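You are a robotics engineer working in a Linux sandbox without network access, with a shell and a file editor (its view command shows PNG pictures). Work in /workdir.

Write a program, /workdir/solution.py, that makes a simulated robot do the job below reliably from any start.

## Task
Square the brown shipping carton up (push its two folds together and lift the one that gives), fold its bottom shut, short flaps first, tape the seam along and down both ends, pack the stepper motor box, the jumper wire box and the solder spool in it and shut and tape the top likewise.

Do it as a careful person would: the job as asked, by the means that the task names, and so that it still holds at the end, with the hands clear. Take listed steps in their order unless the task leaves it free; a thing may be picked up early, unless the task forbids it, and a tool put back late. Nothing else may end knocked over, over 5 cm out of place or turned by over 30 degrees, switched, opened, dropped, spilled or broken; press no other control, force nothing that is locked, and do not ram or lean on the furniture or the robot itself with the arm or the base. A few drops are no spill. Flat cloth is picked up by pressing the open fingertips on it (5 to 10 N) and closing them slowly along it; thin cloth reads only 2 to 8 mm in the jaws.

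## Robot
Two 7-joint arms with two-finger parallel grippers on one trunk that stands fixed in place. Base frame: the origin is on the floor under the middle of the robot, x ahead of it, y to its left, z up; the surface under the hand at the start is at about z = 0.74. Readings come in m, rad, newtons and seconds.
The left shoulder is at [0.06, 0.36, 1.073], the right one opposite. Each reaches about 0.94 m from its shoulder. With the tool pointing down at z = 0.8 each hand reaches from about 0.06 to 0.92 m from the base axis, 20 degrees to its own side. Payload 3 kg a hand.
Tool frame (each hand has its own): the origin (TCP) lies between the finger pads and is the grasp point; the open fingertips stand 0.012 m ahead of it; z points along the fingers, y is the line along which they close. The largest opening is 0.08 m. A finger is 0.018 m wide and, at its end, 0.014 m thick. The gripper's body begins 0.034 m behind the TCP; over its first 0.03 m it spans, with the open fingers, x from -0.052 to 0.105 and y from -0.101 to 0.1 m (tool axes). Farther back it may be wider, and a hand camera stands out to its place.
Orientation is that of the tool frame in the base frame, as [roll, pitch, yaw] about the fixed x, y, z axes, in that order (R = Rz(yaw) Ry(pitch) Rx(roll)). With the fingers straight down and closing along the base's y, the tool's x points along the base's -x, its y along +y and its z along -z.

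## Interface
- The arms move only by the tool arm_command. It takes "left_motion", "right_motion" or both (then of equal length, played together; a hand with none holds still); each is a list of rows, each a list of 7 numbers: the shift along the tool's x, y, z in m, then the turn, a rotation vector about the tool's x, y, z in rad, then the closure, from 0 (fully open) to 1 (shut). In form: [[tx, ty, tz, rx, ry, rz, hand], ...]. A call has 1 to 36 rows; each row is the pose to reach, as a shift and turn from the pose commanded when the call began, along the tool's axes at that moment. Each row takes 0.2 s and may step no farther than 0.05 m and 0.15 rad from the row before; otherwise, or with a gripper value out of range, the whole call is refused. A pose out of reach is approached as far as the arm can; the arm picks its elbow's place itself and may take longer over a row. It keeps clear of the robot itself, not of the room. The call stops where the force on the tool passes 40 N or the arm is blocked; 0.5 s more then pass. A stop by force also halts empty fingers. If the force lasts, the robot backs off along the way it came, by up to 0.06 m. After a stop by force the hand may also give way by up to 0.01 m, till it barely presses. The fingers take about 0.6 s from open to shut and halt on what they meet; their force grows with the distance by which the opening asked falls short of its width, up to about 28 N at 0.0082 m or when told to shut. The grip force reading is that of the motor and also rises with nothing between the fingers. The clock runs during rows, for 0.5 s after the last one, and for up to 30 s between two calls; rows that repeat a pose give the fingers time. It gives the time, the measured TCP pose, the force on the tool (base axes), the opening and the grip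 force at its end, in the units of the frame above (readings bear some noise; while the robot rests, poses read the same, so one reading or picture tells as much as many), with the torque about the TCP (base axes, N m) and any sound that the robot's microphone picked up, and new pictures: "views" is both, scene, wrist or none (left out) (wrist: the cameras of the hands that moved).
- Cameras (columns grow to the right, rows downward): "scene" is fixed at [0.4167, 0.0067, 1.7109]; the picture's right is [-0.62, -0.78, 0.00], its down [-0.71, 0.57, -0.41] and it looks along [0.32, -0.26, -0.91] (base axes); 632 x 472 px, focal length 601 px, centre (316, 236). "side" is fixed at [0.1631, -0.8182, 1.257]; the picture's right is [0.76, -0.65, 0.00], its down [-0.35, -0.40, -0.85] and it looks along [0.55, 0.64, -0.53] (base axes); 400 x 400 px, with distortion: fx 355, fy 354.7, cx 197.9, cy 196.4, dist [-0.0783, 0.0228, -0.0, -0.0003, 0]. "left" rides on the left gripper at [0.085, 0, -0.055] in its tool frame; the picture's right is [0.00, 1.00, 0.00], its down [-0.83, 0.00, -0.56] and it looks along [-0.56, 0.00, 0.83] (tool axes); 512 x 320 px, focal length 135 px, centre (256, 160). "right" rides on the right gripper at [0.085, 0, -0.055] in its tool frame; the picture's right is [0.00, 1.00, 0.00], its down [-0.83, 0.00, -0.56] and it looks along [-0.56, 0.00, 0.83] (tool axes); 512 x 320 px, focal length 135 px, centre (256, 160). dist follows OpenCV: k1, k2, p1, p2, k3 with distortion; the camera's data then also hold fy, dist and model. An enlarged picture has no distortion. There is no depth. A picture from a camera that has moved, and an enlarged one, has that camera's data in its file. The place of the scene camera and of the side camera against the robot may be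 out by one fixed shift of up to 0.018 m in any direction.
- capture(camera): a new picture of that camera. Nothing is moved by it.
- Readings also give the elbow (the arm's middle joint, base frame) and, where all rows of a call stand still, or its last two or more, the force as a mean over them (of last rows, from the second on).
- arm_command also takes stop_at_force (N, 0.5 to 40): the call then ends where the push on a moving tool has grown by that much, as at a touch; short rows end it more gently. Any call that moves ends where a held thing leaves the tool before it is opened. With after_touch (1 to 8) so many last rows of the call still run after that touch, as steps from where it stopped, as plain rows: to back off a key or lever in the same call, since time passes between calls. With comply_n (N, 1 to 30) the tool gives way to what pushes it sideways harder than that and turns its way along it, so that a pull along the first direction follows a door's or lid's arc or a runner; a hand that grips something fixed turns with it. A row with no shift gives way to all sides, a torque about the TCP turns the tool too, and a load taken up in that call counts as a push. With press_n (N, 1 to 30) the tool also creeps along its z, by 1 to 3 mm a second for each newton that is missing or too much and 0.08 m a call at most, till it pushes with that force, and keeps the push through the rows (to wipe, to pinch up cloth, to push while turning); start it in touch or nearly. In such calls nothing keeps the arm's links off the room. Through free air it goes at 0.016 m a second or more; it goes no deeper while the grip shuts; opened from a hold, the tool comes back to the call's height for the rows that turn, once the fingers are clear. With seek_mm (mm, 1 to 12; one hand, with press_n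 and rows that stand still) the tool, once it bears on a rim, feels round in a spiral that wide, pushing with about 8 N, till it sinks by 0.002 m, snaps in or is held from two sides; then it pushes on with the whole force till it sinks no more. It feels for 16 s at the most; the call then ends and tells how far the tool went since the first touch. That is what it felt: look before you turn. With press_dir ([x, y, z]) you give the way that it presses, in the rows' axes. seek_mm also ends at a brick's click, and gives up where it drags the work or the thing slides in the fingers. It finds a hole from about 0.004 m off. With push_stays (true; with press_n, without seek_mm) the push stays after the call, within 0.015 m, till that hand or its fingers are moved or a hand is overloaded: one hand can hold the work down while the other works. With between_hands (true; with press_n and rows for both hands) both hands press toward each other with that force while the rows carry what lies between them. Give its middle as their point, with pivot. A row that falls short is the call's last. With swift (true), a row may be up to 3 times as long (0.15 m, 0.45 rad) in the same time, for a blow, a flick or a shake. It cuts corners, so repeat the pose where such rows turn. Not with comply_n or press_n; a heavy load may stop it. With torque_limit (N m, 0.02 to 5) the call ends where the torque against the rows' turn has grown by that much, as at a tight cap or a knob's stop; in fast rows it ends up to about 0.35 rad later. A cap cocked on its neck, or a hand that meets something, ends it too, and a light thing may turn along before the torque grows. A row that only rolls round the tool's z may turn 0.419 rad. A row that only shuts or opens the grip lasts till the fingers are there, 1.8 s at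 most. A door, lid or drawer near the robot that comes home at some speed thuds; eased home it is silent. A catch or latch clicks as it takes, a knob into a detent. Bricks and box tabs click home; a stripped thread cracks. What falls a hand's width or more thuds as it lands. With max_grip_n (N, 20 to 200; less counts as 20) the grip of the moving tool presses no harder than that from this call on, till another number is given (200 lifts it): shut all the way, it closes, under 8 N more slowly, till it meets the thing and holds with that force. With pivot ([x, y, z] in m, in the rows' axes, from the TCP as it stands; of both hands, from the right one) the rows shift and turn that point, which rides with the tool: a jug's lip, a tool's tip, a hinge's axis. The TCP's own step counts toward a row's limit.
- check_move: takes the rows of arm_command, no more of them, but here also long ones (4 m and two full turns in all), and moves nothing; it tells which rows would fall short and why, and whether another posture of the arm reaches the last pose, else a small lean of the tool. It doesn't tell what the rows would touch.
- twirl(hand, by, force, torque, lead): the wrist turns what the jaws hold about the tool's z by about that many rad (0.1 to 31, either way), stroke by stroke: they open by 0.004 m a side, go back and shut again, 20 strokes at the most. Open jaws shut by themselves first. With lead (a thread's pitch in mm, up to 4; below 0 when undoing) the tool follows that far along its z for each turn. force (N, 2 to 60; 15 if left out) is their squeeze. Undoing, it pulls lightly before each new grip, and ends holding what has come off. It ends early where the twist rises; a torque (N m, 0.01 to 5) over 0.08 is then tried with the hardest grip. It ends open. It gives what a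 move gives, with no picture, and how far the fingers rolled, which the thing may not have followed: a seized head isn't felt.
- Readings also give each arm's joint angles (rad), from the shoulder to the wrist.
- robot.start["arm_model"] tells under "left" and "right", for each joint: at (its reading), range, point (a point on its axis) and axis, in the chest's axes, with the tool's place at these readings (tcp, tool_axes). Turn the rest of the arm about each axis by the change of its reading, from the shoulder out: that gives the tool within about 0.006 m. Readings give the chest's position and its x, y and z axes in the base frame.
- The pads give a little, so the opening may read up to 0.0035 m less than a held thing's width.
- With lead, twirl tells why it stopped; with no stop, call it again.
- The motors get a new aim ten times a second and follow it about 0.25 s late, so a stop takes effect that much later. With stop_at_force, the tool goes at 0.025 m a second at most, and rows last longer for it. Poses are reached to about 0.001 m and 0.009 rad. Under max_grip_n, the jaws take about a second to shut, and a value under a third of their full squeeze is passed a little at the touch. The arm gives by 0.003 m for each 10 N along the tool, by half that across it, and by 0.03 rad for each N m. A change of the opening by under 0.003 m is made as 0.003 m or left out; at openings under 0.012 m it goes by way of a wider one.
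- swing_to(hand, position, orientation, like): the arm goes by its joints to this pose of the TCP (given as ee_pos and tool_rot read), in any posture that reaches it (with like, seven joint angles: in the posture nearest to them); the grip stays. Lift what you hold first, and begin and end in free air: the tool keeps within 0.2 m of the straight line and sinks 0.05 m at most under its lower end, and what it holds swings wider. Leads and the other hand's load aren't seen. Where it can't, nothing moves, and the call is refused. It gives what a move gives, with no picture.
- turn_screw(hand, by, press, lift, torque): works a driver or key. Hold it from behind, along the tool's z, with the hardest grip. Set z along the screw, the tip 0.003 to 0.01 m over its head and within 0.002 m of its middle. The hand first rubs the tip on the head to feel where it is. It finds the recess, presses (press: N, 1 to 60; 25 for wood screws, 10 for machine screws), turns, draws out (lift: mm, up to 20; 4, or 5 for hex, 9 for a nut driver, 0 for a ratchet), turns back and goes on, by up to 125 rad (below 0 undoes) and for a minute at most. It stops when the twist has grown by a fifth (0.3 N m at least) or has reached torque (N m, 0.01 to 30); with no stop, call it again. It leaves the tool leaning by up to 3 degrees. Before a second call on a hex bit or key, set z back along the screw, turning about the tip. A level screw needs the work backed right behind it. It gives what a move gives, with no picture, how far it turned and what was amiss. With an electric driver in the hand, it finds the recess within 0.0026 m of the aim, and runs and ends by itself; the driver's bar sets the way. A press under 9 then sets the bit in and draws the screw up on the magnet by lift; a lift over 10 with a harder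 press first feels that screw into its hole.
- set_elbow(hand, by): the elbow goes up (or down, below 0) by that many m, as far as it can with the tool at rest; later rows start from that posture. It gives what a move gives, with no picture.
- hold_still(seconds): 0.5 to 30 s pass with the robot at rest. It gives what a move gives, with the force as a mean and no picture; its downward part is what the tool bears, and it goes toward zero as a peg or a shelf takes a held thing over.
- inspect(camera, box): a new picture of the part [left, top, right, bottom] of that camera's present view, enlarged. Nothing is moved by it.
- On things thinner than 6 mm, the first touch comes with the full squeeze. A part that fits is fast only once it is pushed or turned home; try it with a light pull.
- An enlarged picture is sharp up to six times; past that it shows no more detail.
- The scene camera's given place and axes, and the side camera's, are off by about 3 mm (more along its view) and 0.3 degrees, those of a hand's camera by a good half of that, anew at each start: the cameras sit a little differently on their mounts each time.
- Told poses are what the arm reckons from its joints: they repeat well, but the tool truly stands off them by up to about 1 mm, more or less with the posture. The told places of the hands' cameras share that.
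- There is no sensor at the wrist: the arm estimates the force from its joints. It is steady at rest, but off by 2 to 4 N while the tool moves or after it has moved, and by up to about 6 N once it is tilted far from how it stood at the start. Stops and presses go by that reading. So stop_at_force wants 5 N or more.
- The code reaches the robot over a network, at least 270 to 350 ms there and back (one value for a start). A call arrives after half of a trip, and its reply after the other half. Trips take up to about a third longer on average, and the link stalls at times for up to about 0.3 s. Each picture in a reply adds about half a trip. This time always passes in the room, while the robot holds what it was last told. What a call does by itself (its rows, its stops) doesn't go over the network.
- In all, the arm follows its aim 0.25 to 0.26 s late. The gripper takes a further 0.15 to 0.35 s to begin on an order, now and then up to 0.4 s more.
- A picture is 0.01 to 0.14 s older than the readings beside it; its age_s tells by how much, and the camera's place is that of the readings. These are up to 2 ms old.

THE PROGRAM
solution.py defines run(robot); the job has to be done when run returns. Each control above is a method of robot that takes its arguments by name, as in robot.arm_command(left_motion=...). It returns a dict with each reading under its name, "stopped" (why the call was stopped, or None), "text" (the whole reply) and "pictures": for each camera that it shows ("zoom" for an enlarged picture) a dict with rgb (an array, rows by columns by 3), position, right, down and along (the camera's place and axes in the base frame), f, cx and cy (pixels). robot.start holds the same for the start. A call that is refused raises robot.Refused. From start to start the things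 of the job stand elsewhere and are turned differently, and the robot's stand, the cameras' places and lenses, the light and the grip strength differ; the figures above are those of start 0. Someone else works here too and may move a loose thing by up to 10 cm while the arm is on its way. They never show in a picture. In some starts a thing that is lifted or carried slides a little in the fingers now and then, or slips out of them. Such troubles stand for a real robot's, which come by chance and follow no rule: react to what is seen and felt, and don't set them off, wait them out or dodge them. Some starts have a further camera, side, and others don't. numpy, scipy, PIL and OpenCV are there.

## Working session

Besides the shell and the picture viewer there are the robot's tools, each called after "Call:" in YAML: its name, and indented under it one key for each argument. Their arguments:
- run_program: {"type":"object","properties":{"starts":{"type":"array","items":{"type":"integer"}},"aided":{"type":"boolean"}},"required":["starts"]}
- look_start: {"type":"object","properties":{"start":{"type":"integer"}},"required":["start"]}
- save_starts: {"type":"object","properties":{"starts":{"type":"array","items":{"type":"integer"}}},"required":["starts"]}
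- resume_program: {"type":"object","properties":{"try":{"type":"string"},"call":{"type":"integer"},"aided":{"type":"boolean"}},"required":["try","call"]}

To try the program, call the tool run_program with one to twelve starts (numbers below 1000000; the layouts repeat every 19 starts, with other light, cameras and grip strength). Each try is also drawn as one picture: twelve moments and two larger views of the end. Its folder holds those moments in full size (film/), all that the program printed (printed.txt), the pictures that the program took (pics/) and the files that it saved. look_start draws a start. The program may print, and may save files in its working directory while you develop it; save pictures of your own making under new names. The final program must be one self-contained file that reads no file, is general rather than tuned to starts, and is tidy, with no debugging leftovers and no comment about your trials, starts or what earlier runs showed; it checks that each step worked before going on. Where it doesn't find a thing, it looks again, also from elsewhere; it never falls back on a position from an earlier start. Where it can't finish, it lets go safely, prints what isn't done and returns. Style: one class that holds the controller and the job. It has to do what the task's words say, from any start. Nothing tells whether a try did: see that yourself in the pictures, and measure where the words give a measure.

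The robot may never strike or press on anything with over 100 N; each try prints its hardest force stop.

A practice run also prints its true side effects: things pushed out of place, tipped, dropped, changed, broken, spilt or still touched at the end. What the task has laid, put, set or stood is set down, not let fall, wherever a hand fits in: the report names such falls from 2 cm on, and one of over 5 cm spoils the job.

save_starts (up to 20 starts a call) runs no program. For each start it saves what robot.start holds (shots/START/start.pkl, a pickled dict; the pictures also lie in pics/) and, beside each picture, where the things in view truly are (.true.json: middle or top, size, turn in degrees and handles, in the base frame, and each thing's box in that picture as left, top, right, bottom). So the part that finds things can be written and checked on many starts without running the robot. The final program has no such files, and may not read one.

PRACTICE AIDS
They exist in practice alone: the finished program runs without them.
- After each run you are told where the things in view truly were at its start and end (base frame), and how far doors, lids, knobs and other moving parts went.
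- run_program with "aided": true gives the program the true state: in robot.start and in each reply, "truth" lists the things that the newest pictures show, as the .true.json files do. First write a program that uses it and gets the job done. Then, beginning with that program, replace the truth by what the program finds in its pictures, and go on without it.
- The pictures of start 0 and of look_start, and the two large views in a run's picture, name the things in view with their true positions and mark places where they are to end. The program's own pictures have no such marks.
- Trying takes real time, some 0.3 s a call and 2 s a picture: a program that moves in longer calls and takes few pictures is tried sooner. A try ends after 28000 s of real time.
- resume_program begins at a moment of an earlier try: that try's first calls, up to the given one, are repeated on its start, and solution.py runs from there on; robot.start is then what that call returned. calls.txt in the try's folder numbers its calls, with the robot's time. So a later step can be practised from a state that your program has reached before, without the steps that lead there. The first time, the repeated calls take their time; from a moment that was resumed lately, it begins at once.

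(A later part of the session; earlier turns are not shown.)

```bash
cd /workdir && cat src/4_steps.py
```

```text
    # ------------------------------------------------------------------ the flat carton

    def drag_flat(self, centre, goal):
        """Slides the flat carton to the goal under the right hand's open fingertips."""
        press, end = centre + Z * 0.019, goal + Z * 0.019
        self.move(right=(press + Z * 0.15, down(0), 0))
        self.confirm()
        self.move(right=[(press + Z * 0.04,), (press + Z * 0.012, None, None, 0.07), (press, None, None, 0.015)])
        self.move(right=[(end,), (end + Z * 0.12,)], speed=0.12)

    def turn_flat(self, centre, angle):
        """Slides and turns the flat carton along its path under both hands' fingertips."""
        path = flat_path(centre, angle)
        middle = (path[0][1] + path[-1][1]) / 2

        def hands(place, turn, height):
            return [(place + rot(Z, turn - middle) @ Y * side * 0.1 + Z * height, down(turn - middle - side * 90), 0.7)
                    for side in SIDES.values()]

        self.move_both([hands(*path[0], 0.15), hands(*path[0], 0.09)])
        self.confirm()
        self.move_both(paced(0.1, hands(*path[0], 0.031)) + paced(0.015, hands(*path[0], 0.0195)))
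        self.move_both([hands(*pose, 0.0195) for pose in path[1:]], speed=0.1)
        self.move_both([hands(*path[-1], 0.15)])

    def square_up(self, centre, angle, risen=0):
        """Pushes the two folds together, lifts the right one and bends the creases past square.

        centre is that of the carton when flat, risen the angle by which its short walls stand already.
        """
        u = rot(Z, angle) @ X
        across = np.cross(Z, u)
        fixed = centre + u * FLAT_LENGTH / 2
        crease = fixed - u * 0.22
        upright = frame(-Z, u), frame(-Z, -u)

        def beside(clear, height):
            return [(centre + side * u * (FLAT_LENGTH / 2 + clear) + Z * height, axes, 0.3)
                    for side, axes in zip(SIDES.values(), upright)]

        def hands(wall, push=0.0):
            give = u * push / 2400
            tilt = rot(across, np.interp(wall, [20, 45], [0, 22]))
            room = max(0, 0.019 - 0.068 * cos(wall) / sin(wall)) + max(0, wall - 112) * 0.0012
            stop = fixed + u * (0.018 + room) - give + Z * 0.003 + tilt @ (Z * TIP - u * FINGER_WIDTH / 2)
            lean = rot(across, np.interp(wall, [55, 105], [0, 35]))
            fold = crease - u * (0.15 * cos(wall) + CARD * sin(wall)) + give + Z * (CARD + WIDTH * sin(wall))
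            depth = np.interp(wall, [30, 80], [0.005, 0.017])
            return (stop, tilt @ upright[0]), (fold + lean @ (Z * (TIP - depth) - u * FINGER_WIDTH / 2), lean @ upright[1])

        if risen:
            for clear, height in ((0.04, 0.15), (0.03, 0)):
                self.move_both([[(tcp + side * u * clear + Z * height, axes, 0.3)
                                 for side, (tcp, axes) in zip(SIDES.values(), hands(risen))]])
        else:
            self.move_both([beside(0.025, 0.15), beside(0.025, 0.08)])
            self.confirm()
            self.move_both([beside(0.025, 0.04)] + paced(0.05, beside(0.025, 0.015), beside(0.007, 0.015)))
            self.move_both([hands(2, 28)], speed=0.02)
            self.move_both([hands(wall, 28) for wall in range(3, 12)], speed=0.04)
        self.move_both([hands(wall, max(2, 28 * (12 / wall) ** 1.6)) for wall in range(min(max(12, risen), 60), 61, 2)], speed=0.05)
        self.move_both([hands(wall) for wall in (*range(63, 114, 3), *range(114, 135, 2))], speed=0.08)
        self.call('hold_still', seconds=2)
        self.move(right=[(hands(wall)[1][0] + Z * 0.0006 * (134 - wall),) for wall in range(134, 85, -4)], speed=0.1)
        self.move(left=self.shifted('left', u * 0.04 + Z * 0.2) + (upright[0],),
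                  right=self.shifted('right', Z * 0.04 - u * 0.09) + (upright[1],))

    # ------------------------------------------------------------------ turning the carton

    def roll_over(self, centre, yaw, half, hold, goal, last_yaw, swing, lean):
        """Takes the carton between both hands and rolls it a quarter turn away from the robot.

        half is half its size between the hands, hold the point pressed as seen from its centre,
        goal where that centre is set down and swing the height that it needs on the way.
        """
        def hands(middle, turn, roll, clear):
            axes = rot(Z, turn) @ rot(Y, roll)
            poses = []
            for side in SIDES.values():
                tool = frame(-side * Y * cos(lean) + X * sin(lean), -X)
                tcp = touching(hold + side * Y * (half + clear), side * Y, tool, 0.55)
                poses.append((middle + axes @ tcp, axes @ tool, 0.55))
            return poses

        high = [np.r_[point[:2], TABLE + swing] for point in (centre, goal)]
        self.move_both([hands(centre + Z * 0.1, yaw, 0, 0.07)])
        self.confirm()
        self.move_both([hands(centre, yaw, 0, 0.025)])
        free = self.force('left') - self.force('right')
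        self.move_both([hands(centre, yaw, 0, -0.004)], speed=0.04)
        if (self.force('left') - self.force('right') - free) @ rot(Z, yaw) @ Y < 6:
            raise RuntimeError('the carton is not between the hands')
        self.move_both([hands(high[0], yaw, 0, -0.004)], speed=0.1)
        self.move_both([hands(high[0] + (high[1] - high[0]) * part, yaw + (last_yaw - yaw) * part, 90 * part, -0.004)
                        for part in np.linspace(0, 1, 14)[1:]] + [hands(goal + Z * 0.012, last_yaw, 90, -0.004)], speed=0.15)
        self.move_both([hands(goal, last_yaw, 90, -0.004), hands(goal, last_yaw, 90, 0.006)], speed=0.03)
        self.move_both([hands(goal, last_yaw, 90, 0.04), hands(goal + Z * 0.1, last_yaw, 90, 0.07)])

    def swivel(self, centre, yaw, rim):
        """Lifts the carton by its short flaps, which holds it square, and turns it round to the station."""
        def hands(part, height, closure):
            turn, middle = yaw + (STATION_YAW - yaw) * part, centre + (STATION - centre) * part
            return [(middle + rot(Z, turn) @ (side * (X * LENGTH / 2 - Y * 0.015)) + Z * (rim - TABLE + height),
                     down(turn - side * 90), closure) for side in SIDES.values()]

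        self.move(**{hand: self.turning(hand, pose[0], yaw - SIDES[hand] * 90) for hand, pose in zip(SIDES, hands(0, 0.14, 0))})
        self.confirm()
        self.move_both([hands(0, 0.1, 0.4), hands(0, 0.056, 0.4)], speed=0.12)
        self.move_both([hands(0, 0.056, 1)] * 2, max_grip_n=20)
        self.move_both([hands(part, 0.066, 1) for part in np.linspace(0, 1, 12)], speed=0.1)
        self.move_both([hands(1, 0.056, 1)], speed=0.03)
        self.move_both([hands(1, 0.056, 0.6)] * 4 + [hands(1, 0.14, 0.6)])

    # ------------------------------------------------------------------ flaps

    def fold_short_flaps(self, centre, yaw, rim):
        """Pushes both short flaps in, and so far down that they stay level. The hands stand askew to fit between the long flaps."""
        def hands(inward, height, lean=6):
            poses = []
            for side in SIDES.values():
                tool = rot(Z, yaw) @ rot(Y, side * lean) @ rot(X, -side * 9) @ down(-38 - side * 90)
                tips = np.array([side * (LENGTH / 2 - inward), -side * 0.012, rim - TABLE - CARD + height])
                poses.append((centre + rot(Z, yaw) @ tips - tool @ Z * TIP, tool, 1))
            return poses

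        self.move(**{hand: self.turning(hand, pose[0], yaw - 38 - SIDES[hand] * 90, -10) + [pose] * 5
                     for hand, pose in zip(SIDES, hands(-0.04, 0.14))})
        self.confirm()
        self.move_both([hands(-0.04, 0.05)], speed=0.12)
        self.move_both([hands(-0.02, 0.05), hands(0.01, 0.045), hands(0.036, 0.035), hands(0.039, 0)], speed=0.06)
        self.move_both([hands(0.039, -0.022), hands(0.034, -0.032, 2), hands(0.029, -0.036, -3)], speed=0.03, turn=0.15)
        self.call('hold_still', seconds=5)
        self.move_both([hands(0.039, -0.02), hands(0.036, 0.02), hands(0.02, 0.12)], speed=0.15)

    def on_long_flaps(self, centre, yaw, rim, angle, reach, tool, face, push=0.0, closure=0.0):
        """Both hands on the outer (face 1) or inner (face -1) faces of the long flaps."""
        axes = rot(Z, yaw)
        poses = []
        for side in SIDES.values():
            along = Z * cos(angle) - side * Y * sin(angle)
            normal = face * (side * Y * cos(angle) + Z * sin(angle))
            point = side * Y * WIDTH / 2 + Z * (rim - TABLE) + along * reach + normal * (CARD / 2 - push / STIFFNESS)
            poses.append((centre + axes @ touching(point, normal, tool(side), closure), axes @ tool(side), closure))
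        return poses

    def spread_long_flaps(self, centre, yaw, rim):
        """Bends both long flaps outwards, so that a hand fits into the carton."""
        def hands(angle, reach=0.06, push=0.0):
            return self.on_long_flaps(centre, yaw, rim, angle, reach, lambda side: down(-side * 90, -20), -1, push)

        self.move_both([hands(9, 0.14)])
        self.confirm()
        self.move_both([hands(17, 0.058)])
        self.move_both([hands(angle, 0.056, 5) for angle in range(0, -111, -10)], speed=0.08)
        self.move_both([hands(-70), hands(-35), hands(-25, 0.14)], speed=0.15)

    def fold_long_flaps(self, centre, yaw, rim, first):
        """Pushes both long flaps from the angle first until they lie shut."""
        def hands(angle, push=0.0):
            pitch = np.interp(angle, [60, 90], [60, 55])
            reach = np.interp(angle, [0, 30, 60, 90], [0.06, 0.055, 0.045, 0.04])
            return self.on_long_flaps(centre, yaw, rim, angle, reach, lambda side: down(side * 90, pitch), 1, push)

        self.move_both([[(p + Z * 0.1, axes, closure) for p, axes, closure in hands(first, -130)]])
        self.confirm()
        self.move_both([hands(first, -70)])
        self.move_both([hands(angle, 3) for angle in np.linspace(first, 30, 10)], speed=0.07)
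        self.move_both([hands(angle, 8) for angle in range(40, 91, 10)], speed=0.06)
        self.move_both([hands(90, -130), [(p + Z * 0.1,) for p, _, _ in hands(10, -130)]], speed=0.15)

    def hold_flaps_shut(self, centre, yaw, rim):
        """The left hand presses both long flaps shut at the carton's near end."""
        axes = down(yaw, -8)
        tcp = touching(centre + rot(Z, yaw) @ X * -0.09 + Z * (rim - TABLE + CARD / 2), Z, axes, 0)
        self.move(left=(tcp + Z * 0.11, axes, 0))
        self.confirm()
        self.move(left=(tcp + Z * 0.055,))
        self.move(left=[(tcp + Z * height, None, closure) for height, closure in (
            (0.042, 0.15), (0.032, 0.3), (0.02, 0.4), (-0.005, 0.45))], speed=0.035)

    # ------------------------------------------------------------------ tape

    def slide_gun(self, place, goals, yaw, lean=0.0, twist=0.0):
        """Presses the right hand's fingertips on the gun's hub and draws it to the goals, or twists it."""
        press = touching(Z * 0.052, Z, down(yaw, lean), 0.55)
        self.move(right=self.turning('right', place + press + Z * 0.2, yaw, lean) + [(place + press + Z * 0.08, None, 0.55)])
        self.confirm(['right'])
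        self.move(right=[(place + press + Z * 0.015, None, None, 0.08), (place + press, None, None, 0.015)])
        self.move(right=[(goal + press, down(yaw + twist * (step + 1) / len(goals), lean)) for step, goal in enumerate(goals)],
                  speed=0.08, turn=0.5)
        self.move(right=self.shifted('right', Z * 0.15))
        self.gun = goals[-1], self.gun[1] + twist

    def topple_gun(self, place, yaw, turn):
        """Pinches the roll of the gun that stands on edge, draws it into the open and lays it over onto its plate."""
        def hand(angle, height=0.108):
            tilt = rot(np.cross(Z, plate), angle)
            return CLEARING + plate * 0.029 + tilt @ (Z * height - plate * 0.029), tilt @ down(GUN_YAW)

        first = 30 + wrap(yaw - 30, 180)
        plate = rot(Z, yaw - first + GUN_YAW + turn) @ X
        self.move(right=self.turning('right', place + Z * 0.26, first))
        self.confirm(['right'])
        self.move(right=[(place + Z * 0.16,), (place + Z * 0.108, None, None, 0.06)])
        self.move(right=[(None, None, 1)] * 2, max_grip_n=20)
        self.move(right=[hand(angle) for angle in range(0, 46, 9)], speed=0.07, turn=0.5)
        self.release('right', 0)
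        self.move(right=[hand(45, 0.17) + (None, 0.06), hand(0, 0.23)])
        self.gun = CLEARING + plate * 0.08, yaw - first + GUN_YAW

    def flip_gun(self, place, yaw):
        """Hangs the gun that lies plate up from its tail, and lays it down the other way, trailing its nose."""
        def hand(along, height, lean=0.0):
            return CLEARING + rot(Z, GUN_YAW) @ X * way * along + Z * height, down(GUN_YAW, -way * lean)

        tail = place + rot(Z, yaw) @ np.array([-0.167, 0.029, 0.029])
        first = 30 + wrap(yaw - 30, 180)
        way = -round(cos(yaw - first))
        self.move(right=self.turning('right', tail + Z * 0.2, first))
        self.confirm(['right'])
        self.move(right=[(tail + Z * 0.04, None, 0.2), (tail, None, None, 0.06)])
        self.move(right=[(None, None, 1)] * 2, max_grip_n=20)
        self.move(right=[((tail + place) / 2 + Z * 0.2,), (place + Z * 0.32,), hand(0.05, 0.32)], speed=0.1, turn=0.5)
        self.move(right=[(None, None, 1)] * 2, max_grip_n=200)
        self.move(right=[hand(0.05, 0.32, 28), hand(0.05, 0.283, 28), hand(-0.05, 0.245, 20), hand(-0.14, 0.15),
                         hand(-0.173, 0.045), hand(-0.175, 0.029) + (None, 0.03)], speed=0.08, turn=0.4)
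        self.release('right', 0.2)
        self.move(right=self.shifted('right', Z * 0.15))
        self.gun = CLEARING, GUN_YAW + 90 - 90 * way

    def take_gun(self):
        """Looks at the gun from close by, grips its handle and lifts it."""
        above = gun_grip(*self.gun) + Z * 0.13
        self.move(right=(above, down(self.gun[1]), 0))
        place, yaw, turn = self.find_gun(['right'])
        grip = gun_grip(place, yaw)
        if turn or np.linalg.norm(grip + Z * 0.13 - self.aim['right'][0]) > 0.02:
            raise RuntimeError('the tape gun has been moved')
        self.gun_home = self.gun_home or self.gun
        self.move(right=[(grip + Z * 0.03, down(yaw, GUN_LEAN), 0.2), (grip + Z * 0.008, None, None, 0.06), (grip, None, None, 0.02)])
        self.seize('right', 200)
        self.carry('right', [(grip + Z * 0.02, None, None, 0.05), (grip + Z * 0.07, None, None, 0.12)])

    def put_gun_back(self):
        grip, axes = gun_grip(*self.gun_home), down(self.gun_home[1], GUN_LEAN)
        hanging = [(GUN_WAY,), (GUN_WAY, axes)] * bool(self.aim['right'][1][2, 2] > -0.9)
        self.carry('right', hanging + [(grip + Z * 0.07, axes), (grip + Z * 0.015, None, None, 0.06), (grip, None, None, 0.025)])
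        self.release('right', 0.2)
        self.move(right=self.shifted('right', Z * 0.12))
        self.gun = self.gun_home

    def run_tape(self, centre, yaw, rim):
        """Rolls tape up the far wall, along the seam and down the near wall, and cuts it there.

        Tells whether it was heard to run all the way in one piece.
        """
        axes = rot(Z, yaw)
        top = centre + Z * (rim - TABLE + CARD / 2)
        end, radius, sag = (LENGTH + CARD) / 2, ROLLER_RADIUS, 0.0

        def gun(along, height, tilt, aside=0.0):
            return gun_pose(centre, yaw, rim, along, height + sag, tilt, aside)

        def roll(*poses, speed=0.03):
            self.heard = ''
            self.move(right=[gun(*pose) for pose in poses], speed=speed)
            return self.heard

        self.carry('right', [(GUN_WAY,), (GUN_WAY, gun(0, 0, 0)[1])])
        self.carry('right', [gun(0.05, 0.03, 0, -0.2), gun(end + 0.035, 0.03, 0), gun(end + 0.03, -FAR_TAIL, 0)])
        weight = self.force('right')[2]
        for out in (0.002, -0.001, -0.004):
            if 'rip' in roll((end + out, -FAR_TAIL, 0), (end + out, -0.03, 3)):
                break
            roll((end + 0.025, -0.03, 3), (end + 0.025, -FAR_TAIL, 0), speed=0.06)
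        else:
            raise RuntimeError('the tape does not take hold')
        sounds = [roll((end + out, -0.015, 6), (end + 0.002, 0.004, 14), (end, radius, 18),
                       (end - 0.022, radius, 20), (end - 0.022, radius - 0.002, 20))]
        sag = np.clip((self.force('right')[2] - weight - 7) / STIFFNESS, -0.003, 0.004)
        self.move(right=gun(end - 0.022, radius - 0.002, 20), speed=0.02)
        steady = axes @ down(-90, -35)
        edge = touching(top + axes @ np.array([0.02, WIDTH / 2 - 0.015, 0]), Z, steady, 0)
        self.move(left=[self.shifted('left', Z * 0.04 - axes @ X * 0.02), (top + axes @ np.array([-0.1, 0.14, 0.08]),),
                        (edge + axes @ Y * 0.06 + Z * 0.05, steady, 0), (edge + Z * 0.012,)])
        self.move(left=(edge - Z * 0.006,), speed=0.03)
        sounds.append(roll((0.03, 0.008, 28), (0.04 - end, 0.007, 42), (-end, 0.007, 58), speed=0.07))
        sounds.append(roll(*((-end - out, height, tilt) for out, height, tilt in (
            (0.008, 0.006, 58), (0.016, 0.001, 60), (0.016, -0.004, 62), (0.003, -0.009, 65), (0.002, -0.028, 65)))))
        roll((-end - 0.002, -NEAR_TAIL, 65))
        for out, tilt in ((0.006, 38), (0.004, 30), (0.002, 22)):
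            self.heard = ''
            self.move(right=gun(-end - out, -NEAR_TAIL, tilt), turn=0.3)
            if 'snap' in self.heard:
                break
        self.move(right=[gun(-end - 0.04, -NEAR_TAIL, tilt) + (None, 0.06), gun(-end - 0.04, 0.03, 30), gun(-0.05, 0.05, 0, -0.25)])
        self.move(left=[(edge + Z * 0.02,), (edge + axes @ Y * 0.06 + Z * 0.1,)])
        return all('rip' in sound and 'snap' not in sound for sound in sounds)
```

```bash
cd /workdir && cat src/5_items.py src/6_job.py src/7_run.txt
```

```text
    # ------------------------------------------------------------------ the things to pack

    def things_besides(self, name):
        return [(*self.items[other], SIZES[other]) for other in self.items if other != name]

    def best_grasp(self, name, boxes, lean):
        """The left hand's easiest (yaw, lean) on a thing, or None."""
        place, yaw = self.items[name]
        room, yaw = max((ease('left', place + grip_height(name), yaw + turn, lean, boxes)
                         - abs(wrap(yaw + turn + 70)) / 1e5, yaw + turn) for turn in range(0, 360, SYMMETRY[name]))
        return (yaw, lean) if room > 0 else None

    def packing_grasp(self, name, ignored=None):
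        """The grasp with which a thing can be packed when its turn has come, or None."""
        later = list(STACK)[list(STACK).index(name) + 1:]
        boxes = [(*self.items[other], SIZES[other]) for other in later if other in self.items and other != ignored]
        return self.best_grasp(name, boxes + [OPEN_CARTON], STACK[name][2])

    def room_aside(self, name, places, yaw):
        """How far a thing at these places is from where the carton is turned about and worked on."""
        points = outline(name, places, yaw)
        lane = np.array([0.5, 0, TABLE]), 0, (0.36 if name == STEPPER else 0.28, 1, 0.1)
        turning = np.linalg.norm(points - STATION, axis=-1) - 0.148
        return np.min([turning] + [distance(points, box) for box in [lane] + self.flat_lane], axis=(0, -1))

    def in_the_way(self, name):
        """Whether a thing lies where the carton needs room, or where it can't be taken up for packing."""
        return self.room_aside(name, *self.items[name]) < 0.002 or not self.best_grasp(name, [OPEN_CARTON], STACK[name][2])

    def best_spot(self, name, boxes, lean, aside):
        """(merit, place, yaw) of a free spot where a thing can be set down with this lean and is easy to pack from."""
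        places = np.array([(x, y, TABLE) for x in np.arange(0.55, 0.865, 0.01) for y in np.arange(-0.1, 0.215, 0.01)
                           if x < BACKDROP_X - 0.025 or y > BACKDROP_Y + 0.03])
        order = list(STACK)
        later = [(*self.items[other], SIZES[other]) for other in order[order.index(name) + 1:]
                 if other in self.items and not (aside and self.in_the_way(other))]
        hands = [(self.items[other][0] + grip_height(other), down(*self.packing_grasp(other, name)))
                 for other in order[:order.index(name)] if other in self.items and self.packing_grasp(other, name)]
        tcp, best = places + grip_height(name), (-np.inf, None, None)
        for yaw in range(-195, 31, 15):
            room = np.min([distance(outline(name, places, yaw), box) for box in boxes], axis=(0, -1))
            needed = np.minimum.reduce([ease('left', tcp, yaw, lean, boxes), room - 0.008,
                                        ease('left', tcp, yaw, STACK[name][2], [OPEN_CARTON]) - 0.004])
            if aside:
                needed = np.minimum(needed, self.room_aside(name, places, yaw) - 0.006)
            wanted = np.min([ease('left', tcp, yaw, STACK[name][2], later + [OPEN_CARTON])]
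                            + [2 * hand_clearance(point - places, axes, [(0 * Z, yaw, SIZES[name])]) - 0.004
                               for point, axes in hands], axis=0)
            merit = (np.minimum(needed, 0.012) + np.clip(wanted, -0.02, 0.012) + 0.02 * (wanted > 0.004)
                     - np.linalg.norm(places[:, :2] - PARKING[name], axis=1) / 8)
            merit[needed <= 0] = -np.inf
            best = max(best, (merit.max(), places[merit.argmax()], yaw), key=lambda spot: spot[0])
        return best

    def plan_shift(self, name, carton, aside):
        """Which thing to carry with which grasp to which spot, past which boxes, to free the named one; or None."""
        apart = {other: np.linalg.norm(self.items[other][0] - self.items[name][0]) for other in self.items}
        for mover in sorted(apart, key=apart.get):
            rest = [(*self.items[other], SIZES[other]) for other in self.items if other not in (name, mover)] + [carton]
            boxes = self.things_besides(mover) + [carton]
            grasps = filter(None, (self.best_grasp(mover, boxes, lean) for lean in LEANS))
            if apart[mover] < 0.16 and any(self.best_grasp(name, rest, lean) for lean in LEANS):
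                plans = [(*self.best_spot(mover, boxes, grasp[1], aside), grasp) for grasp in grasps]
                _, place, yaw, grasp = max(plans, key=lambda plan: plan[0], default=(None,) * 4)
                if place is not None and (mover == name or np.linalg.norm(place - self.items[mover][0]) > 0.025):
                    return mover, grasp, (place, yaw), boxes
        return None

    def slide_nearer(self, name, boxes):
        """Draws a thing that can't be gripped where it lies to an easier place, under one hand's fingertips."""
        place, yaw = self.items[name]
        shifts = np.array([rot(Z, way) @ X * length for way in range(0, 360, 15) for length in (0.03, 0.06, 0.09, 0.12)])
        shifts = shifts[(place + shifts)[:, 1] < max(place[1], 0.21) + 0.001]
        tracks = place + shifts[:, None] * np.linspace(0.2, 1, 5)[:, None]
        room = np.min([distance(outline(name, tracks, yaw), box) for box in boxes], axis=(0, 2, 3))
        gain = np.max([ease('left', place + shifts + grip_height(name), yaw + turn, lean, boxes)
                       for turn, lean in product(range(0, 360, SYMMETRY[name]), (0, 25))], axis=0)
        shift = shifts[np.argmax(np.minimum(room, 0.005) * 20 + gain - np.linalg.norm(shifts, axis=1) / 50)]
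        point = place + unit(shift) * 0.012 + Z * SIZES[name][2]
        merit, hand, turn, lean = max(
            (ease(hand, point + Z * TIP + np.outer([0, 1], shift), turn, lean, boxes, 0.1).min() - lean / 1e4
             - 0.01 * (hand == 'right'), hand, turn, lean) for hand, turn, lean in product(SIDES, range(0, 360, 15), (0, 20, 35, 45)))
        if merit < -0.018:
            raise RuntimeError(f'the {name} is out of reach')
        press = touching(point, Z, down(turn, lean), 0.85) - Z * 0.003
        self.move_hand(hand, self.turning(hand, press + Z * 0.2, turn, lean) + [(press + Z * 0.07, None, 0.85)])
        self.expect(name, place, yaw)
        self.confirm([hand])
        self.move_hand(hand, [(press + Z * 0.012, None, None, 0.07), (press, None, None, 0.015),
                              (press + shift, None, None, 0.05), (press + shift + Z * 0.2,)])
        self.items[name] = place + shift, yaw

    def take_item(self, name, yaw, lean):
        """Looks at a thing from close by, grips it and lifts it a little."""
        place, first = self.items[name]
        self.move(left=self.turning('left', np.r_[place[:2], CARRY_HEIGHT], yaw, lean)
                  + [(place + grip_height(name) + Z * 0.065, None, 0)])
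        (x, y, seen), sure = self.measure(partial(placed, HUES[name]), (*place[:2], first), first_steps(name), ['left'])
        turn = wrap(seen - first, SYMMETRY[name])
        if sure < 0.45 or np.hypot(x - place[0], y - place[1]) > 0.012 or abs(turn) > 10:
            raise RuntimeError(f'the {name} has been moved')
        self.items[name] = np.array([x, y, TABLE]), seen
        tcp = self.items[name][0] + grip_height(name)
        self.move(left=[(tcp + Z * 0.065, down(yaw + turn, lean)), (tcp + Z * 0.03,), (tcp, None, None, 0.06)])
        self.taken = tcp, yaw + turn, lean
        self.seize('left', 20)
        self.carry('left', [(tcp + Z * 0.02, None, None, 0.05)])

    def set_down(self, tcp):
        """Lowers the thing in the left hand until it stands, and lets go of it."""
        self.move(left=(tcp - Z * 0.006,), speed=0.02, stop_at_force=6, may_stop=True)
        self.release('left', 0)
        self.move(left=[self.shifted('left', Z * 0.03) + (None, None, 0.08), (np.r_[tcp[:2], CARRY_HEIGHT],)])

    def put_item_back(self):
        tcp, yaw, lean = self.taken
        above = np.r_[self.aim['left'][0][:2], CARRY_HEIGHT]
        self.carry('left', [(above,)] + self.turning('left', np.r_[tcp[:2], CARRY_HEIGHT], yaw, lean, lean, above)
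                   + [(tcp + Z * 0.02, None, None, 0.1)])
        self.set_down(tcp)

    def shift_item(self, name, grasp, spot, boxes):
        """Carries a thing to a spot, no higher than it has to."""
        self.take_item(name, *grasp)
        start, end = self.items[name][0], spot[0]
        track = np.linspace(start, end, 30)
        in_line = [box[2][2] for box in boxes if distance(track, box).min() < 0.13]
        lift = grip_height(name) + Z * (max(in_line, default=0) + 0.018)
        turn = spot[1] - grasp[0]
        self.carry('left', [(start + lift,)] + self.turning('left', end + lift, spot[1], grasp[1], grasp[1], start + lift)
                   + [(end + grip_height(name) + Z * 0.015, None, None, 0.1)])
        self.set_down(end + grip_height(name))
        self.items[name] = end, self.items[name][1] + turn

    def make_way(self, name, carton, aside):
        """Makes one move towards getting a thing out of the carton's way, or to where it can be taken up."""
        plan = self.plan_shift(name, carton, aside)
        if plan:
            self.shift_item(*plan)
        else:
            self.slide_nearer(name, self.things_besides(name) + [carton])

    def lower_into(self, name):
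        """Carries the thing in the left hand into the carton."""
        across, floor, lean = STACK[name]
        centre, yaw = self.carton
        above = np.r_[self.aim['left'][0][:2], CARRY_HEIGHT]
        tcp = centre + rot(Z, yaw) @ Y * across + Z * floor + grip_height(name)
        self.carry('left', [(above,)] + self.turning('left', np.r_[tcp[:2], CARRY_HEIGHT], yaw - 90, lean, lean, above))
        self.carry('left', [(tcp + Z * 0.07, None, None, 0.15), (tcp + Z * 0.025, None, None, 0.04)])
        self.set_down(tcp)

    def lies_inside(self, name):
        """Looks down into the carton and tells whether the thing is in its place there."""
        across, floor, lean = STACK[name]
        centre, yaw = self.carton
        place = centre + rot(Z, yaw) @ Y * across
        self.move(left=self.turning('left', np.r_[place[:2], CARRY_HEIGHT], yaw - 90, lean))
        guesses = [(*place[:2], yaw + turn) for turn in range(0, 360, 90)]
        return self.measure(partial(placed, HUES[name], height=floor), guesses, first_steps(name), ['left'])[1] > 0.45

    # ------------------------------------------------------------------ the job
    # Each stage first looks. It tells True if it sees its work done, and otherwise works on it.

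    def lay_ready(self):
        """Moves the things out of the way, and then the flat carton into place."""
        centre, angle = self.flat = self.find_flat(self.flat)
        self.align_scene_camera(centre, angle)
        path = flat_path(centre, angle)
        self.flat_lane = [(*pose, (FLAT_LENGTH, FLAT_WIDTH, 0.013)) for pose in path + flat_path(*path[-1])]
        self.items = {name: self.find(name, ['left'], self.items.get(name)) for name in STACK}
        self.go_home()
        self.expect(FLAT, centre, angle)
        waiting = [name for name in STACK if self.in_the_way(name)]
        if waiting:
            self.make_way(waiting[0], self.flat_lane[0], aside=True)
        elif abs(angle - 90) < 6 and np.linalg.norm(centre - FLAT_PLACE) < 0.012:
            return True
        elif np.linalg.norm((centre - SHOULDER)[:2]) > 0.77:
            self.drag_flat(centre, TURNING_PLACE)
            self.flat = TURNING_PLACE, angle
        else:
            self.turn_flat(centre, angle)
            self.flat = path[-1]

    def square_carton(self):
        offset = X * (FLAT_LENGTH - LENGTH) / 2
        if self.lying is not None:
            middle, angle, wall = self.find_lying()
            if wall > 68:
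                return True
            if wall > 12:
                return self.square_up(middle - rot(Z, angle) @ offset, angle, int(wall))
        if self.lay_ready():
            centre, angle = self.flat
            self.lying = (*(centre + rot(Z, angle) @ (offset + X * 0.015))[:2], angle, 80)
            self.square_up(centre, angle)

    def turn_bottom_up(self):
        if self.carton:
            with suppress(LookupError):
                return bool(self.find_standing(RIM_BOTTOM_UP, (0, 0)))
        middle, angle, wall = self.find_lying()
        self.carton = None
        middle = middle - rot(Z, angle) @ X * WIDTH * cos(wall) / 2 + Z * 0.0785
        self.roll_over(middle, angle - 90, 0.113, Z * 0.042, STATION + Z * 0.126, 0, 0.165, 0)
        self.carton = STATION, 90

    def line_up(self):
        centre, yaw, skew, _, _ = self.find_standing(RIM_BOTTOM_UP, (0, 0))
        if abs(yaw - STATION_YAW) < 6 and abs(skew) < 6 and np.linalg.norm(centre - STATION) < 0.02:
            return True
        self.swivel(centre, yaw, RIM_BOTTOM_UP)
        self.carton = STATION, STATION_YAW

    def open_wide(self):
        centre, yaw, _, _, long = self.find_standing(RIM_UPRIGHT, (0, 0), (0, SPREAD))
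        if long < -35:
            return True
        self.spread_long_flaps(centre, yaw, RIM_UPRIGHT)

    def shut_short_flaps(self, rim, long):
        centre, yaw, _, short, _ = self.find_standing(rim, (0, long), (88, long))
        if short > 55:
            return True
        self.fold_short_flaps(centre, yaw, rim)

    def shut_long_flaps(self, rim, long):
        centre, yaw, _, _, long = self.find_standing(rim, (88, long), (88, 42))
        if long > 25:
            return True
        self.fold_long_flaps(centre, yaw, rim, int(long) - 6)

    def lay_gun_ready(self, rim):
        """A gun that has fallen is drawn into the open, laid on its plate and turned so that it can be gripped."""
        centre, turned = self.carton
        place, yaw, turn = self.find_gun(['scene', 'right'], standing_carton(rim, *centre[:2], turned, 0, 88, 45)[0][1])
        if turn in (90, 270):
            self.topple_gun(place, yaw, turn)
        elif place[1] > -0.34 or abs(yaw - GUN_YAW) > 70 and np.linalg.norm(place - CLEARING) > 0.05:
            carton = centre, turned, (LENGTH + 0.01, WIDTH + 0.01, 0.22)
            _, *grasp = max((ease('right', place + Z * 0.064, turn, lean, [carton], 0.1) + lean / 1e4, turn, lean)
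                            for turn, lean in product(range(-60, 166, 15), (0, -12, -22)))
            self.slide_gun(place, [place - Y * 0.12] * bool(place[1] > -0.34) + [CLEARING], *grasp)
        elif abs(yaw - GUN_YAW) > 70 and not turn:
            self.slide_gun(place, [place] * 6, 45 + (yaw - GUN_YAW) / 2, twist=GUN_YAW - yaw)
        elif turn:
            self.flip_gun(place, yaw)
        else:
            return True

    def tape_seam(self, rim):
        if not self.lay_gun_ready(rim):
            return False
        if self.taped == rim and (np.linalg.norm(self.gun[0] - self.gun_home[0]) > 0.025 or abs(self.gun[1] - self.gun_home[1]) > 15):
            self.take_gun()
            return self.put_gun_back()
        self.go_home()
        centre, yaw, _, _, long = self.find_standing(rim, (88, 40), (88, 88))
        if long > 75 and self.taped == rim:
            return True
        self.hold_flaps_shut(centre, yaw, rim)
        self.take_gun()
        if self.run_tape(centre, yaw, rim):
            self.taped = rim
        self.put_gun_back()

    def turn_upright(self):
        centre, yaw, *_ = self.find_standing(RIM_BOTTOM_UP, (90, 90))
        self.roll_over(centre + Z * 0.126, yaw, 0.078, 0 * Z, STATION + Z * 0.113, STATION_YAW, 0.182, 15)
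        self.expect(ON_END, STATION, STATION_YAW)
        self.roll_over(STATION + Z * 0.113, STATION_YAW, 0.078, Z * 0.01 - X * 0.03, STATION + Z * 0.052, STATION_YAW, 0.14, 15)
        self.carton = STATION, STATION_YAW
        self.go_home()
        return bool(self.find_standing(RIM_UPRIGHT, (0, 0)))

    def pack(self, name):
        self.find_standing(RIM_UPRIGHT, (0, SPREAD))
        if self.brought != name:
            carton = self.sought(*self.found)[0][1]
            self.items = {other: self.find(other, ['scene', 'left'], self.items[other], carton) for other in self.items}
            self.go_home()
            grasp = self.packing_grasp(name)
            if not grasp:
                return self.make_way(name, OPEN_CARTON, aside=False)
            self.take_item(name, *grasp)
            self.brought = name
            self.lower_into(name)
        self.brought = None
        if self.lies_inside(name):
            del self.items[name]
            return True

    def stages(self):
        closing = {rim: [(f"fold the {end}'s short flaps", partial(self.shut_short_flaps, rim, long)),
                         (f"fold the {end}'s long flaps", partial(self.shut_long_flaps, rim, long)),
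                         (f'tape the {end}', partial(self.tape_seam, rim))]
                   for rim, long, end in ((RIM_BOTTOM_UP, 0, 'bottom'), (RIM_UPRIGHT, SPREAD, 'top'))}
        return [('square the carton up', self.square_carton),
                ('turn it bottom up', self.turn_bottom_up), ('line it up', self.line_up), *closing[RIM_BOTTOM_UP],
                ('turn it upright', self.turn_upright), ("open the top's long flaps", self.open_wide),
                *((f'pack the {name}', partial(self.pack, name)) for name in STACK), *closing[RIM_UPRIGHT]]

    def back_off(self):
        """Sets down what the hands hold and takes them clear."""
        for hand, put_back in (('right', self.put_gun_back), ('left', self.put_item_back)) * 2:
            if self.holds(hand):
                with suppress(RuntimeError):
                    put_back()
        self.loaded.clear()
        self.move(**{hand: [(None, None, 0)] * 3 + [self.shifted(hand, Z * 0.1 * (self.aim[hand][0][2] < 1.03))] for hand in SIDES},
                  may_stop=True)
        self.go_home()

    def see_through(self, stage):
        troubles = 0
        for _ in range(25):
            try:
                self.go_home()
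                if stage():
                    return
            except (RuntimeError, self.robot.Refused) as trouble:
                print(f'Starting over, since {trouble}.')
                troubles += 1
                if troubles > 8:
                    break
                self.back_off()
        raise RuntimeError('it failed again and again')

    def do_job(self):
        stages = self.stages()
        try:
            self.go_home()
            self.learn_cameras()
            while stages:
                self.see_through(stages[0][1])
                del stages[0]
            self.go_home()
        except (RuntimeError, LookupError, self.robot.Refused) as trouble:
            with suppress(RuntimeError, self.robot.Refused):
                self.back_off()
            print(f'Stopped, since {trouble}. Not done:', '; '.join(name for name, _ in stages) or 'taking the hands home')


def run(robot):
    CartonPacker(robot).do_job()
```

```bash
cd /workdir && cat dev/build.sh dev/j.py dev/tail.py dev/x32.py dev/lib2.py; cat tmp/g2.py; cat dev/final.sh
```

```text
#!/bin/bash
# build.sh exp.py [try call] : dev build of solution.py
cd /workdir
python3 - "$@" <<'P'
import sys,glob,pickle
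s=''.join(open(f).read() for f in sorted(glob.glob('src/[0-9]_*.py')))
R={}
if len(sys.argv)>2:
    st=pickle.load(open(glob.glob(f'runs/{sys.argv[2]}*/states.pkl')[0],'rb')); n=int(sys.argv[3]); R={'n':n,'state':st[n]}
s+=f'\n\nRESUME={R!r}\n'+open('dev/tail.py').read()+open(sys.argv[1]).read()
open('solution.py','w').write(s); compile(s,'s','exec')
P
def main(b): b.job()


# ======================= development harness =======================
import sys, pickle, traceback
np.set_printoptions(precision=4, suppress=True, linewidth=200)
LOG = open('log.txt', 'w')
def log(*a): print(*a, file=LOG, flush=True)
A = np.array
class Dev(CartonPacker):
    def __init__(s, robot):
        s.T = {}; s.stage_no = 0; s.n = RESUME.get('n', 0); s.states = {}; s.pend = None
        super().__init__(robot)
        s.__dict__.update(pickle.loads(RESUME['state']) if RESUME else {})
        if RESUME and 'gun_home' not in pickle.loads(RESUME['state']): s.gun = None
        s.note(robot.start)
        for c in s.cameras.values(): c.setdefault('shift', np.zeros(3))
    def note(s, o):
        for t in o.get('truth', []) or []: s.T[t['name'].replace('brown shipping carton', 'c')] = dict(t, n=s.n)
    def save(s):
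        s.states[s.n] = pickle.dumps({k: v for k, v in s.__dict__.items() if k not in ('robot', 'reading', 'T', 'n', 'states', 'pend', 'views', 'sought', 'vlog')})
        if s.pend:
            tag, hs, o = s.pend; s.pend = None
            extra = [l[:120] for l in o['text'].split('\n') if l and not l.startswith(('time_s', 'left_', 'right_', 'chest', 'left joints', 'right joints', 'stops so far'))]
            out = f"#{s.n} t{o['time_s']:.0f} {tag}"
            for h in hs:
                e = np.round((s.pose(h)[0] - s.aim[h][0]) * 1000).astype(int); q = A(o[h + '_joint angles'])
                lo, hi = A(s.robot.start.get('arm_model', LIM)[h]['range']).T if False else LIM
                m = np.minimum(q - lo, hi - q)
                out += f" |{h[0]} e{e.tolist()} F{np.round(o[h + '_force']).astype(int).tolist()}" + (f" gap{o[h + '_finger_gap'] * 1000:.1f}" if o[h + '_grasp_force'] > 5 else '') + (f" LIM q{np.round(q, 2).tolist()}" if m.min() < .15 else '')
            log(out.replace(', ', ','), *extra)
    def call(s, control, **k):
        s.save(); s.n += 1
        if s.n == RESUME.get('n', 0) + 760: raise SystemError('call cap')
        try: o = super().call(control, **k)
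        except Exception as e:
            log('#', s.n, 'REFUSED', control, str(e)[:300]); raise
        if o.get('pictures'): s.note(o)
        if control in ('arm_command', 'swing_to'):
            tag = [f.name for f in traceback.extract_stack() if f.name not in ('call', 'move', 'move_both', 'move_hand', 'carry', 'swing', 'grip', '<listcomp>', '<lambda>')][-1]
            s.pend = (tag[:12], [h for h in SIDES if h + '_motion' in k or k.get('hand') == h], o)
        return o
    def finish(s):
        s.save(); pickle.dump(s.states, open('states.pkl', 'wb'))
    def peek(s, *cams, tag=''):
        n0 = s.n + 1
        for c in cams or ('scene',): s.call('capture', camera=c)
        new = {k: t for k, t in s.T.items() if t['n'] >= n0}
        log('   PEEK', s.n, tag, ' '.join(''.join(w[0] for w in k.split()[1:]) + ':%.0f' % t['now'] for k, t in sorted(new.items()) if 'now' in t),
            *[f"{k[:8]}:{t.get('centre', t.get('top'))} y{t.get('yaw')}" + (f" t{t['tilt']}" if t.get('tilt') else '') for k, t in new.items() if k == 'c inside' or ('I' in tag and k in SIZES) or ('G' in tag and 'tape' in k)])
        return new
    def true_flat(s):
        new = s.peek('scene')
        if 'c back wall' not in new: new.update(s.peek('right', 'left'))
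        a = A(new['c back wall']['pivot']); u = unit(np.cross(A(new['c back wall']['axis']) * [1, 1, 0], Z)); a[2] = TABLE
        log('   flat', a + .185 * u, np.degrees(np.arctan2(u[1], u[0])))
        return a + 0.185 * u, np.degrees(np.arctan2(u[1], u[0]))
    def true_box(s, near, tag=''):
        t = s.peek('scene', tag=tag)['c inside']
        return A([*t['top'][:2], TABLE]), near + wrap(t['yaw'] - near, 180)
    def true_side(s):
        new = s.peek('scene'); t = new['c inside']; a = wrap(t['yaw'] + 90, 180)
        c = A([*t['top'][:2], TABLE]) + rot(Z, a) @ A([.045, -.0765 * cos(180 - s.T['c back wall']['now']), 0])
        log('   side', c, a); return c, a
    def zoom(s, cam, p, size):
        if cam in SIDES or not hasattr(s, 'cam_' + cam):
            c = s.call('capture', camera=cam)['pictures'][cam]; setattr(s, 'cam_' + cam, dict(c, rgb=np.zeros(c['rgb'].shape[:2] + (0,))))
        c = getattr(s, 'cam_' + cam)
        d = A(p) - c['position']; z = d @ c['along']; u = c['cx'] + c['f'] * (d @ c['right']) / z; v = c['cy'] + c['f'] * (d @ c['down']) / z; r = c['f'] * size / z / 2
        H, W = c['rgb'].shape[:2]
        return s.call('inspect', camera=cam, box=[int(max(0, u - r)), int(max(0, v - r)), int(min(W, u + r)), int(min(H, v + r))])
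    def tr(s, model, found):
        """truth against a fit"""
        T = {k: t for k, t in s.T.items() if t['n'] >= s.n - 2}; fn = getattr(model, 'func', model).__name__
        try:
            if fn == 'resting_gun':
                w = T['red tape gun']; name = GUN; per = 360; d = A(w['centre']) - w['handles'][0]; yaw = w['yaw']
                st = 0 if w['tilt'] < 30 else 180 if w['tilt'] > 150 else 90 if d[2] > 0 else 270
                if st == 180: yaw = np.degrees(np.arctan2(d[1], d[0])) + 10.9
                t = (*(w['handles'][0] + rot(Z, yaw) @ rot(Y, -GUN_RESTS[st][0]) @ rot(X, st) @ A([.125, .029, 0]))[:2], yaw); extra = f" TRUE{st} tilt{w['tilt']}" if w['tilt'] or found[3] else ''
            elif fn == 'placed':
                name = [k for k, v in [*LOOKS.items(), *HUES.items()] if v is model.args[0]][0]
                if name == FLAT:
                    w = T['c back wall']; a = A(w['pivot']); u = unit(np.cross(A(w['axis']) * [1, 1, 0], Z)); t = (*(a + .185 * u)[:2], np.degrees(np.arctan2(u[1], u[0]))); per = 180
                elif name == ON_END: return name
                else: w = T[name]; t = (*w['centre'][:2], w['yaw'] - 90); per = 1 if name == SPOOL else 360
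                extra = f" tilt{w['tilt']}" if w.get('tilt') else ''
            else:
                name = fn[:8]; per = 180; extra = ' T ' + ' '.join(''.join(w[0] for w in k.split()[1:]) + ':%.0f' % t['now'] for k, t in sorted(T.items()) if 'now' in t and (k == 'c back wall' or abs(t['now']) > 1.5 and 'flap' in k and abs(t['now'] - 90) > .7))
                ws = [t for k, t in T.items() if 'wall' in k]; b = T['c back wall']; c = T['c']
                t = (*((A(b['centre']) + c['centre']) / 2)[:2], c['yaw'])
            return f"{name[:8]} err({(found[0] - t[0]) * 1e3:.0f},{(found[1] - t[1]) * 1e3:.0f},{wrap(found[2] - t[2], per):.1f}){extra}"
        except KeyError:
            if fn == 'resting_gun': return GUN
            if fn != 'placed' and 'c inside' in T:
                w = T['c inside']; return f"{name} err~({(found[0] - w['top'][0]) * 1e3:.0f},{(found[1] - w['top'][1]) * 1e3:.0f},{wrap(found[2] - w['yaw'], 180):.1f}){extra}"
            return name[:8] + (extra if fn != 'placed' else '')
    def measure(s, model, guess, steps, cameras, screens=()):
        f, q = super().measure(model, guess, steps, cameras, screens)
        who = traceback.extract_stack()[-2].name
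        log(f"   m{s.n} {who[:4]} {''.join(c[0] for c in cameras)} q{q * 100:.0f} ({f[0]:.3f},{f[1]:.3f},{','.join('%.0f' % v for v in f[2:])}) d{np.hypot(*(f[:2] - np.atleast_2d(guess)[0][:2])) * 1e3:.0f}", s.tr(model, f))
        if os.environ.get('DRAW', '1'):
            ims = []
            for v in s.views:
                im = np.ascontiguousarray(v['rgb'][..., ::-1]); im[v['free'] == 0] //= 2
                for _, parts in model(*f): cv2.drawContours(im, cv2.findContours(silhouette(v, parts), cv2.RETR_LIST, cv2.CHAIN_APPROX_NONE)[0], -1, (0, 255, 255), 1)
                ims.append(cv2.resize(im, (400, 250)))
            if ims: cv2.imwrite(f'm{s.n:03d}.jpg', np.hstack(ims))
        return f, q
    def search(s, model, rest, steps, camera, screens):
        f, q = super().search(model, rest, steps, camera, screens)
        log(f"   s{s.n} {camera} q{q * 100:.0f}", '' if f is None else f"({f[0]:.3f},{f[1]:.3f},{','.join('%.0f' % v for v in f[2:])}) " + s.tr(model, f)); return f, q
    def job(s, last=99):
        if not s.cameras: s.go_home(); s.learn_cameras()
        st = s.stages()
        for i in range(s.stage_no, min(last, len(st))):
            s.stage_no = i; s.save(); log(f'== {i} {st[i][0]} @{s.n} t{s.reading["time_s"]:.0f}'); s.see_through(st[i][1])
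        s.stage_no = i + 1; s.go_home(); log('== DONE', s.n)
import os, builtins
def print(*a, **k):
    if k: return builtins.print(*a, **k)
    log('!!', *a)
LIM = A([[-2.86, -1.73, -2.86, 0.1, -2.86, -0.58, -3.65], [2.86, 1.73, 2.86, 3.04, 2.86, 3.12, 2.08]])
def run(robot):
    b = Dev(robot)
    try: main(b)
    except Exception:
        log(traceback.format_exc()[-500:]); b.peek('scene', 'left', 'right', tag='IG')
    finally: b.finish()
def ready(b, rim=RIM_BOTTOM_UP):
    b.see_through(partial(b.lay_gun_ready, rim))
def drop(b, f, rim=RIM_BOTTOM_UP):
    """let go at part f of the way (0..1 turn, 1..2 transfer, 2..3 to the far end; <0 way back)"""
    c, yaw = b.carton; b.take_gun(); g = lambda *a: gun_pose(c, yaw, rim, *a)
    b.carry('right', [(GUN_WAY,)])
    path = [(GUN_WAY, g(0, 0, 0)[1]), g(0.05, 0.03, 0, -0.2), g(.148, .03, 0)]
    if f < 0:
        b.carry('right', path[:2] + [g(-.05, .05, 0, -.25), g(-.153, .03, 30)]); path = [g(-.05, .05, 0, -.25), (GUN_WAY,)]; f = -f
    rows = []; keep = b.aim['right']; n = 0
    for i, w in enumerate(path):
        r = b.rows({'right': [w]}, .24, .74)['right']; b.aim['right'] = r[-1][:2]
        if i <= f < i + 1: n = len(rows) + int(len(r) * (f - i))
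        rows += r
    b.aim['right'] = keep; b.loaded.clear()
    b.move(right=[(p, R, 1 if i < n - 2 else 0.3) for i, (p, R, _) in enumerate(rows[:n + 2])], may_stop=True)
    b.call('hold_still', seconds=1); b.back_off(); log('== DROP', f, b.n)
def main(b):
    b.job(6)
    walls(b, RIM_BOTTOM_UP)
    ready(b); p, y = b.gun; b.flip_gun(p - rot(Z, y) @ Y * .058, y); log('== FLIPPED', b.n); ready(b)
    for f in (.5, .8, 1.1, 1.7):
        try: drop(b, f)
        except RuntimeError as e: log('!! slip', e); b.back_off()
        ready(b)
def walls(b, rim):
    c, yaw = b.carton; ax = rot(Z, yaw); top = c + Z * (rim - TABLE)
    b.go_home()
    b.move(right=[(top + ax @ A([-.16, 0, .12]), down(yaw), 0), (top + ax @ A([-.16, 0, .03]), down(yaw, -12), 0)])
    b.zoom('right', top + ax @ A([-.113, 0, -.04]), .16)
    b.move(right=[(top + ax @ A([-.16, 0, .12]), down(yaw), 0)])
    b.move(right=b.turning('right', top + ax @ A([.14, 0, .1]), yaw + 180))
    b.move(right=[(top + ax @ A([.15, 0, .035]), down(yaw + 180, -10), 0)])
    b.zoom('right', top + ax @ A([.113, 0, -.04]), .16)
    b.move(right=[(top + ax @ A([.14, 0, .12]), down(yaw + 180), 0)])
    b.go_home()
    b.zoom('scene', top, .3)
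def walls(b, rim):
    c, yaw = b.carton; ax = rot(Z, yaw); top = c + Z * (rim - TABLE)
    b.go_home()
    b.move(right=[(top + ax @ A([-.16, 0, .12]), down(yaw), 0), (top + ax @ A([-.16, 0, .03]), down(yaw, -12), 0)])
    b.zoom('right', top + ax @ A([-.113, 0, -.04]), .16)
    b.move(right=[(top + ax @ A([-.16, 0, .12]), down(yaw), 0)])
    b.move(right=b.turning('right', top + ax @ A([.14, 0, .1]), yaw + 180))
    b.move(right=[(top + ax @ A([.15, 0, .035]), down(yaw + 180, -10), 0)])
    b.zoom('right', top + ax @ A([.113, 0, -.04]), .16)
    b.move(right=[(top + ax @ A([.14, 0, .12]), down(yaw + 180), 0)])
    b.go_home()
    b.zoom('scene', top, .3)
def probe(b, rim, tag=''):
    """true roller place in the carton's frame, and the gun's tilt"""
    n0 = b.n; b.call('capture', camera='scene'); t = b.T.get('red tape gun')
    if not t or t['n'] <= n0: b.call('capture', camera='left'); t = b.T.get('red tape gun')
    if not t or t['n'] <= n0: return log('   no truth')
    w = b.T['c inside']; yaw = 22 + wrap(w['yaw'] - 22, 180); ax = rot(Z, yaw)
    top = A([*w['top'][:2], rim + CARD / 2]) - ax @ X * .002
    d = (A(t['centre']) - t['handles'][0]) @ ax; tilt = np.degrees(np.arctan2(d[0], -d[2])) - 10.9
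    h = (A(t['handles'][0]) - top) @ ax; r = h + A([.234 * sin(tilt) - .03 * cos(tilt), d[1] * 2.5, -.234 * cos(tilt) - .03 * sin(tilt)])
    log(f'   PROBE {tag} tilt{tilt:.1f} roller{np.round(r * 1000).astype(int).tolist()}')
import sys; sys.path.insert(0,'/workdir/dev')
from off import *
cast=state('057_start6',192)['cameras']['right']['cast']
ims=[]
for f in (388,391,396):
    v=pic(f'runs/061_start6/pics/{f}_right.png'); c=np.array([.589,-.533,TABLE]); yaw=87
    sc=(c-v['position'])@v['along']/v['f']; v=dict(v,scale=sc,**colour_maps(v,cast,sc)); o=[]
    for t in GUN_RESTS:
        g=fit([v],resting_gun,(c[0]+.005,c[1]-.005,yaw+5,t),(.006,.006,8,0)); o.append(f"{t}: q{likeness([v],resting_gun(*g))*100:.0f} m{match([v],resting_gun(*g))*1e4:.0f}"+(f" err{np.round([(g[0]-c[0])*1e3,(g[1]-c[1])*1e3,g[2]-yaw],1)}" if t==180 else ''))
    print(f,*o,sep=' | ')
    g=fit([v],resting_gun,(c[0]+.005,c[1]-.005,yaw+5,180),(.006,.006,8,0)); u=project(v,c).astype(int); K=5
    im=cv2.resize(np.ascontiguousarray(v['rgb'][...,::-1]),None,fx=K,fy=K,interpolation=cv2.INTER_NEAREST)
    w=cv2.resize(np.uint8(v['warm']>0),None,fx=K,fy=K,interpolation=cv2.INTER_NEAREST); cv2.drawContours(im,cv2.findContours(w,cv2.RETR_LIST,cv2.CHAIN_APPROX_NONE)[0],-1,(255,0,0),1)
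    m=cv2.resize(silhouette(v,resting_gun(*g)[1][1]),None,fx=K,fy=K,interpolation=cv2.INTER_NEAREST); cv2.drawContours(im,cv2.findContours(m,cv2.RETR_LIST,cv2.CHAIN_APPROX_NONE)[0],-1,(0,255,255),1)
    ims.append(im[(u[1]-30)*K:(u[1]+30)*K,(u[0]-75)*K:(u[0]+55)*K])
cv2.imwrite('/workdir/tmp/a.png',np.vstack(ims[:2]))
#!/bin/bash
cd /workdir; cat src/[0-9]_*.py src/7_run.txt > solution.py; python3 -m py_compile solution.py; wc solution.py
```

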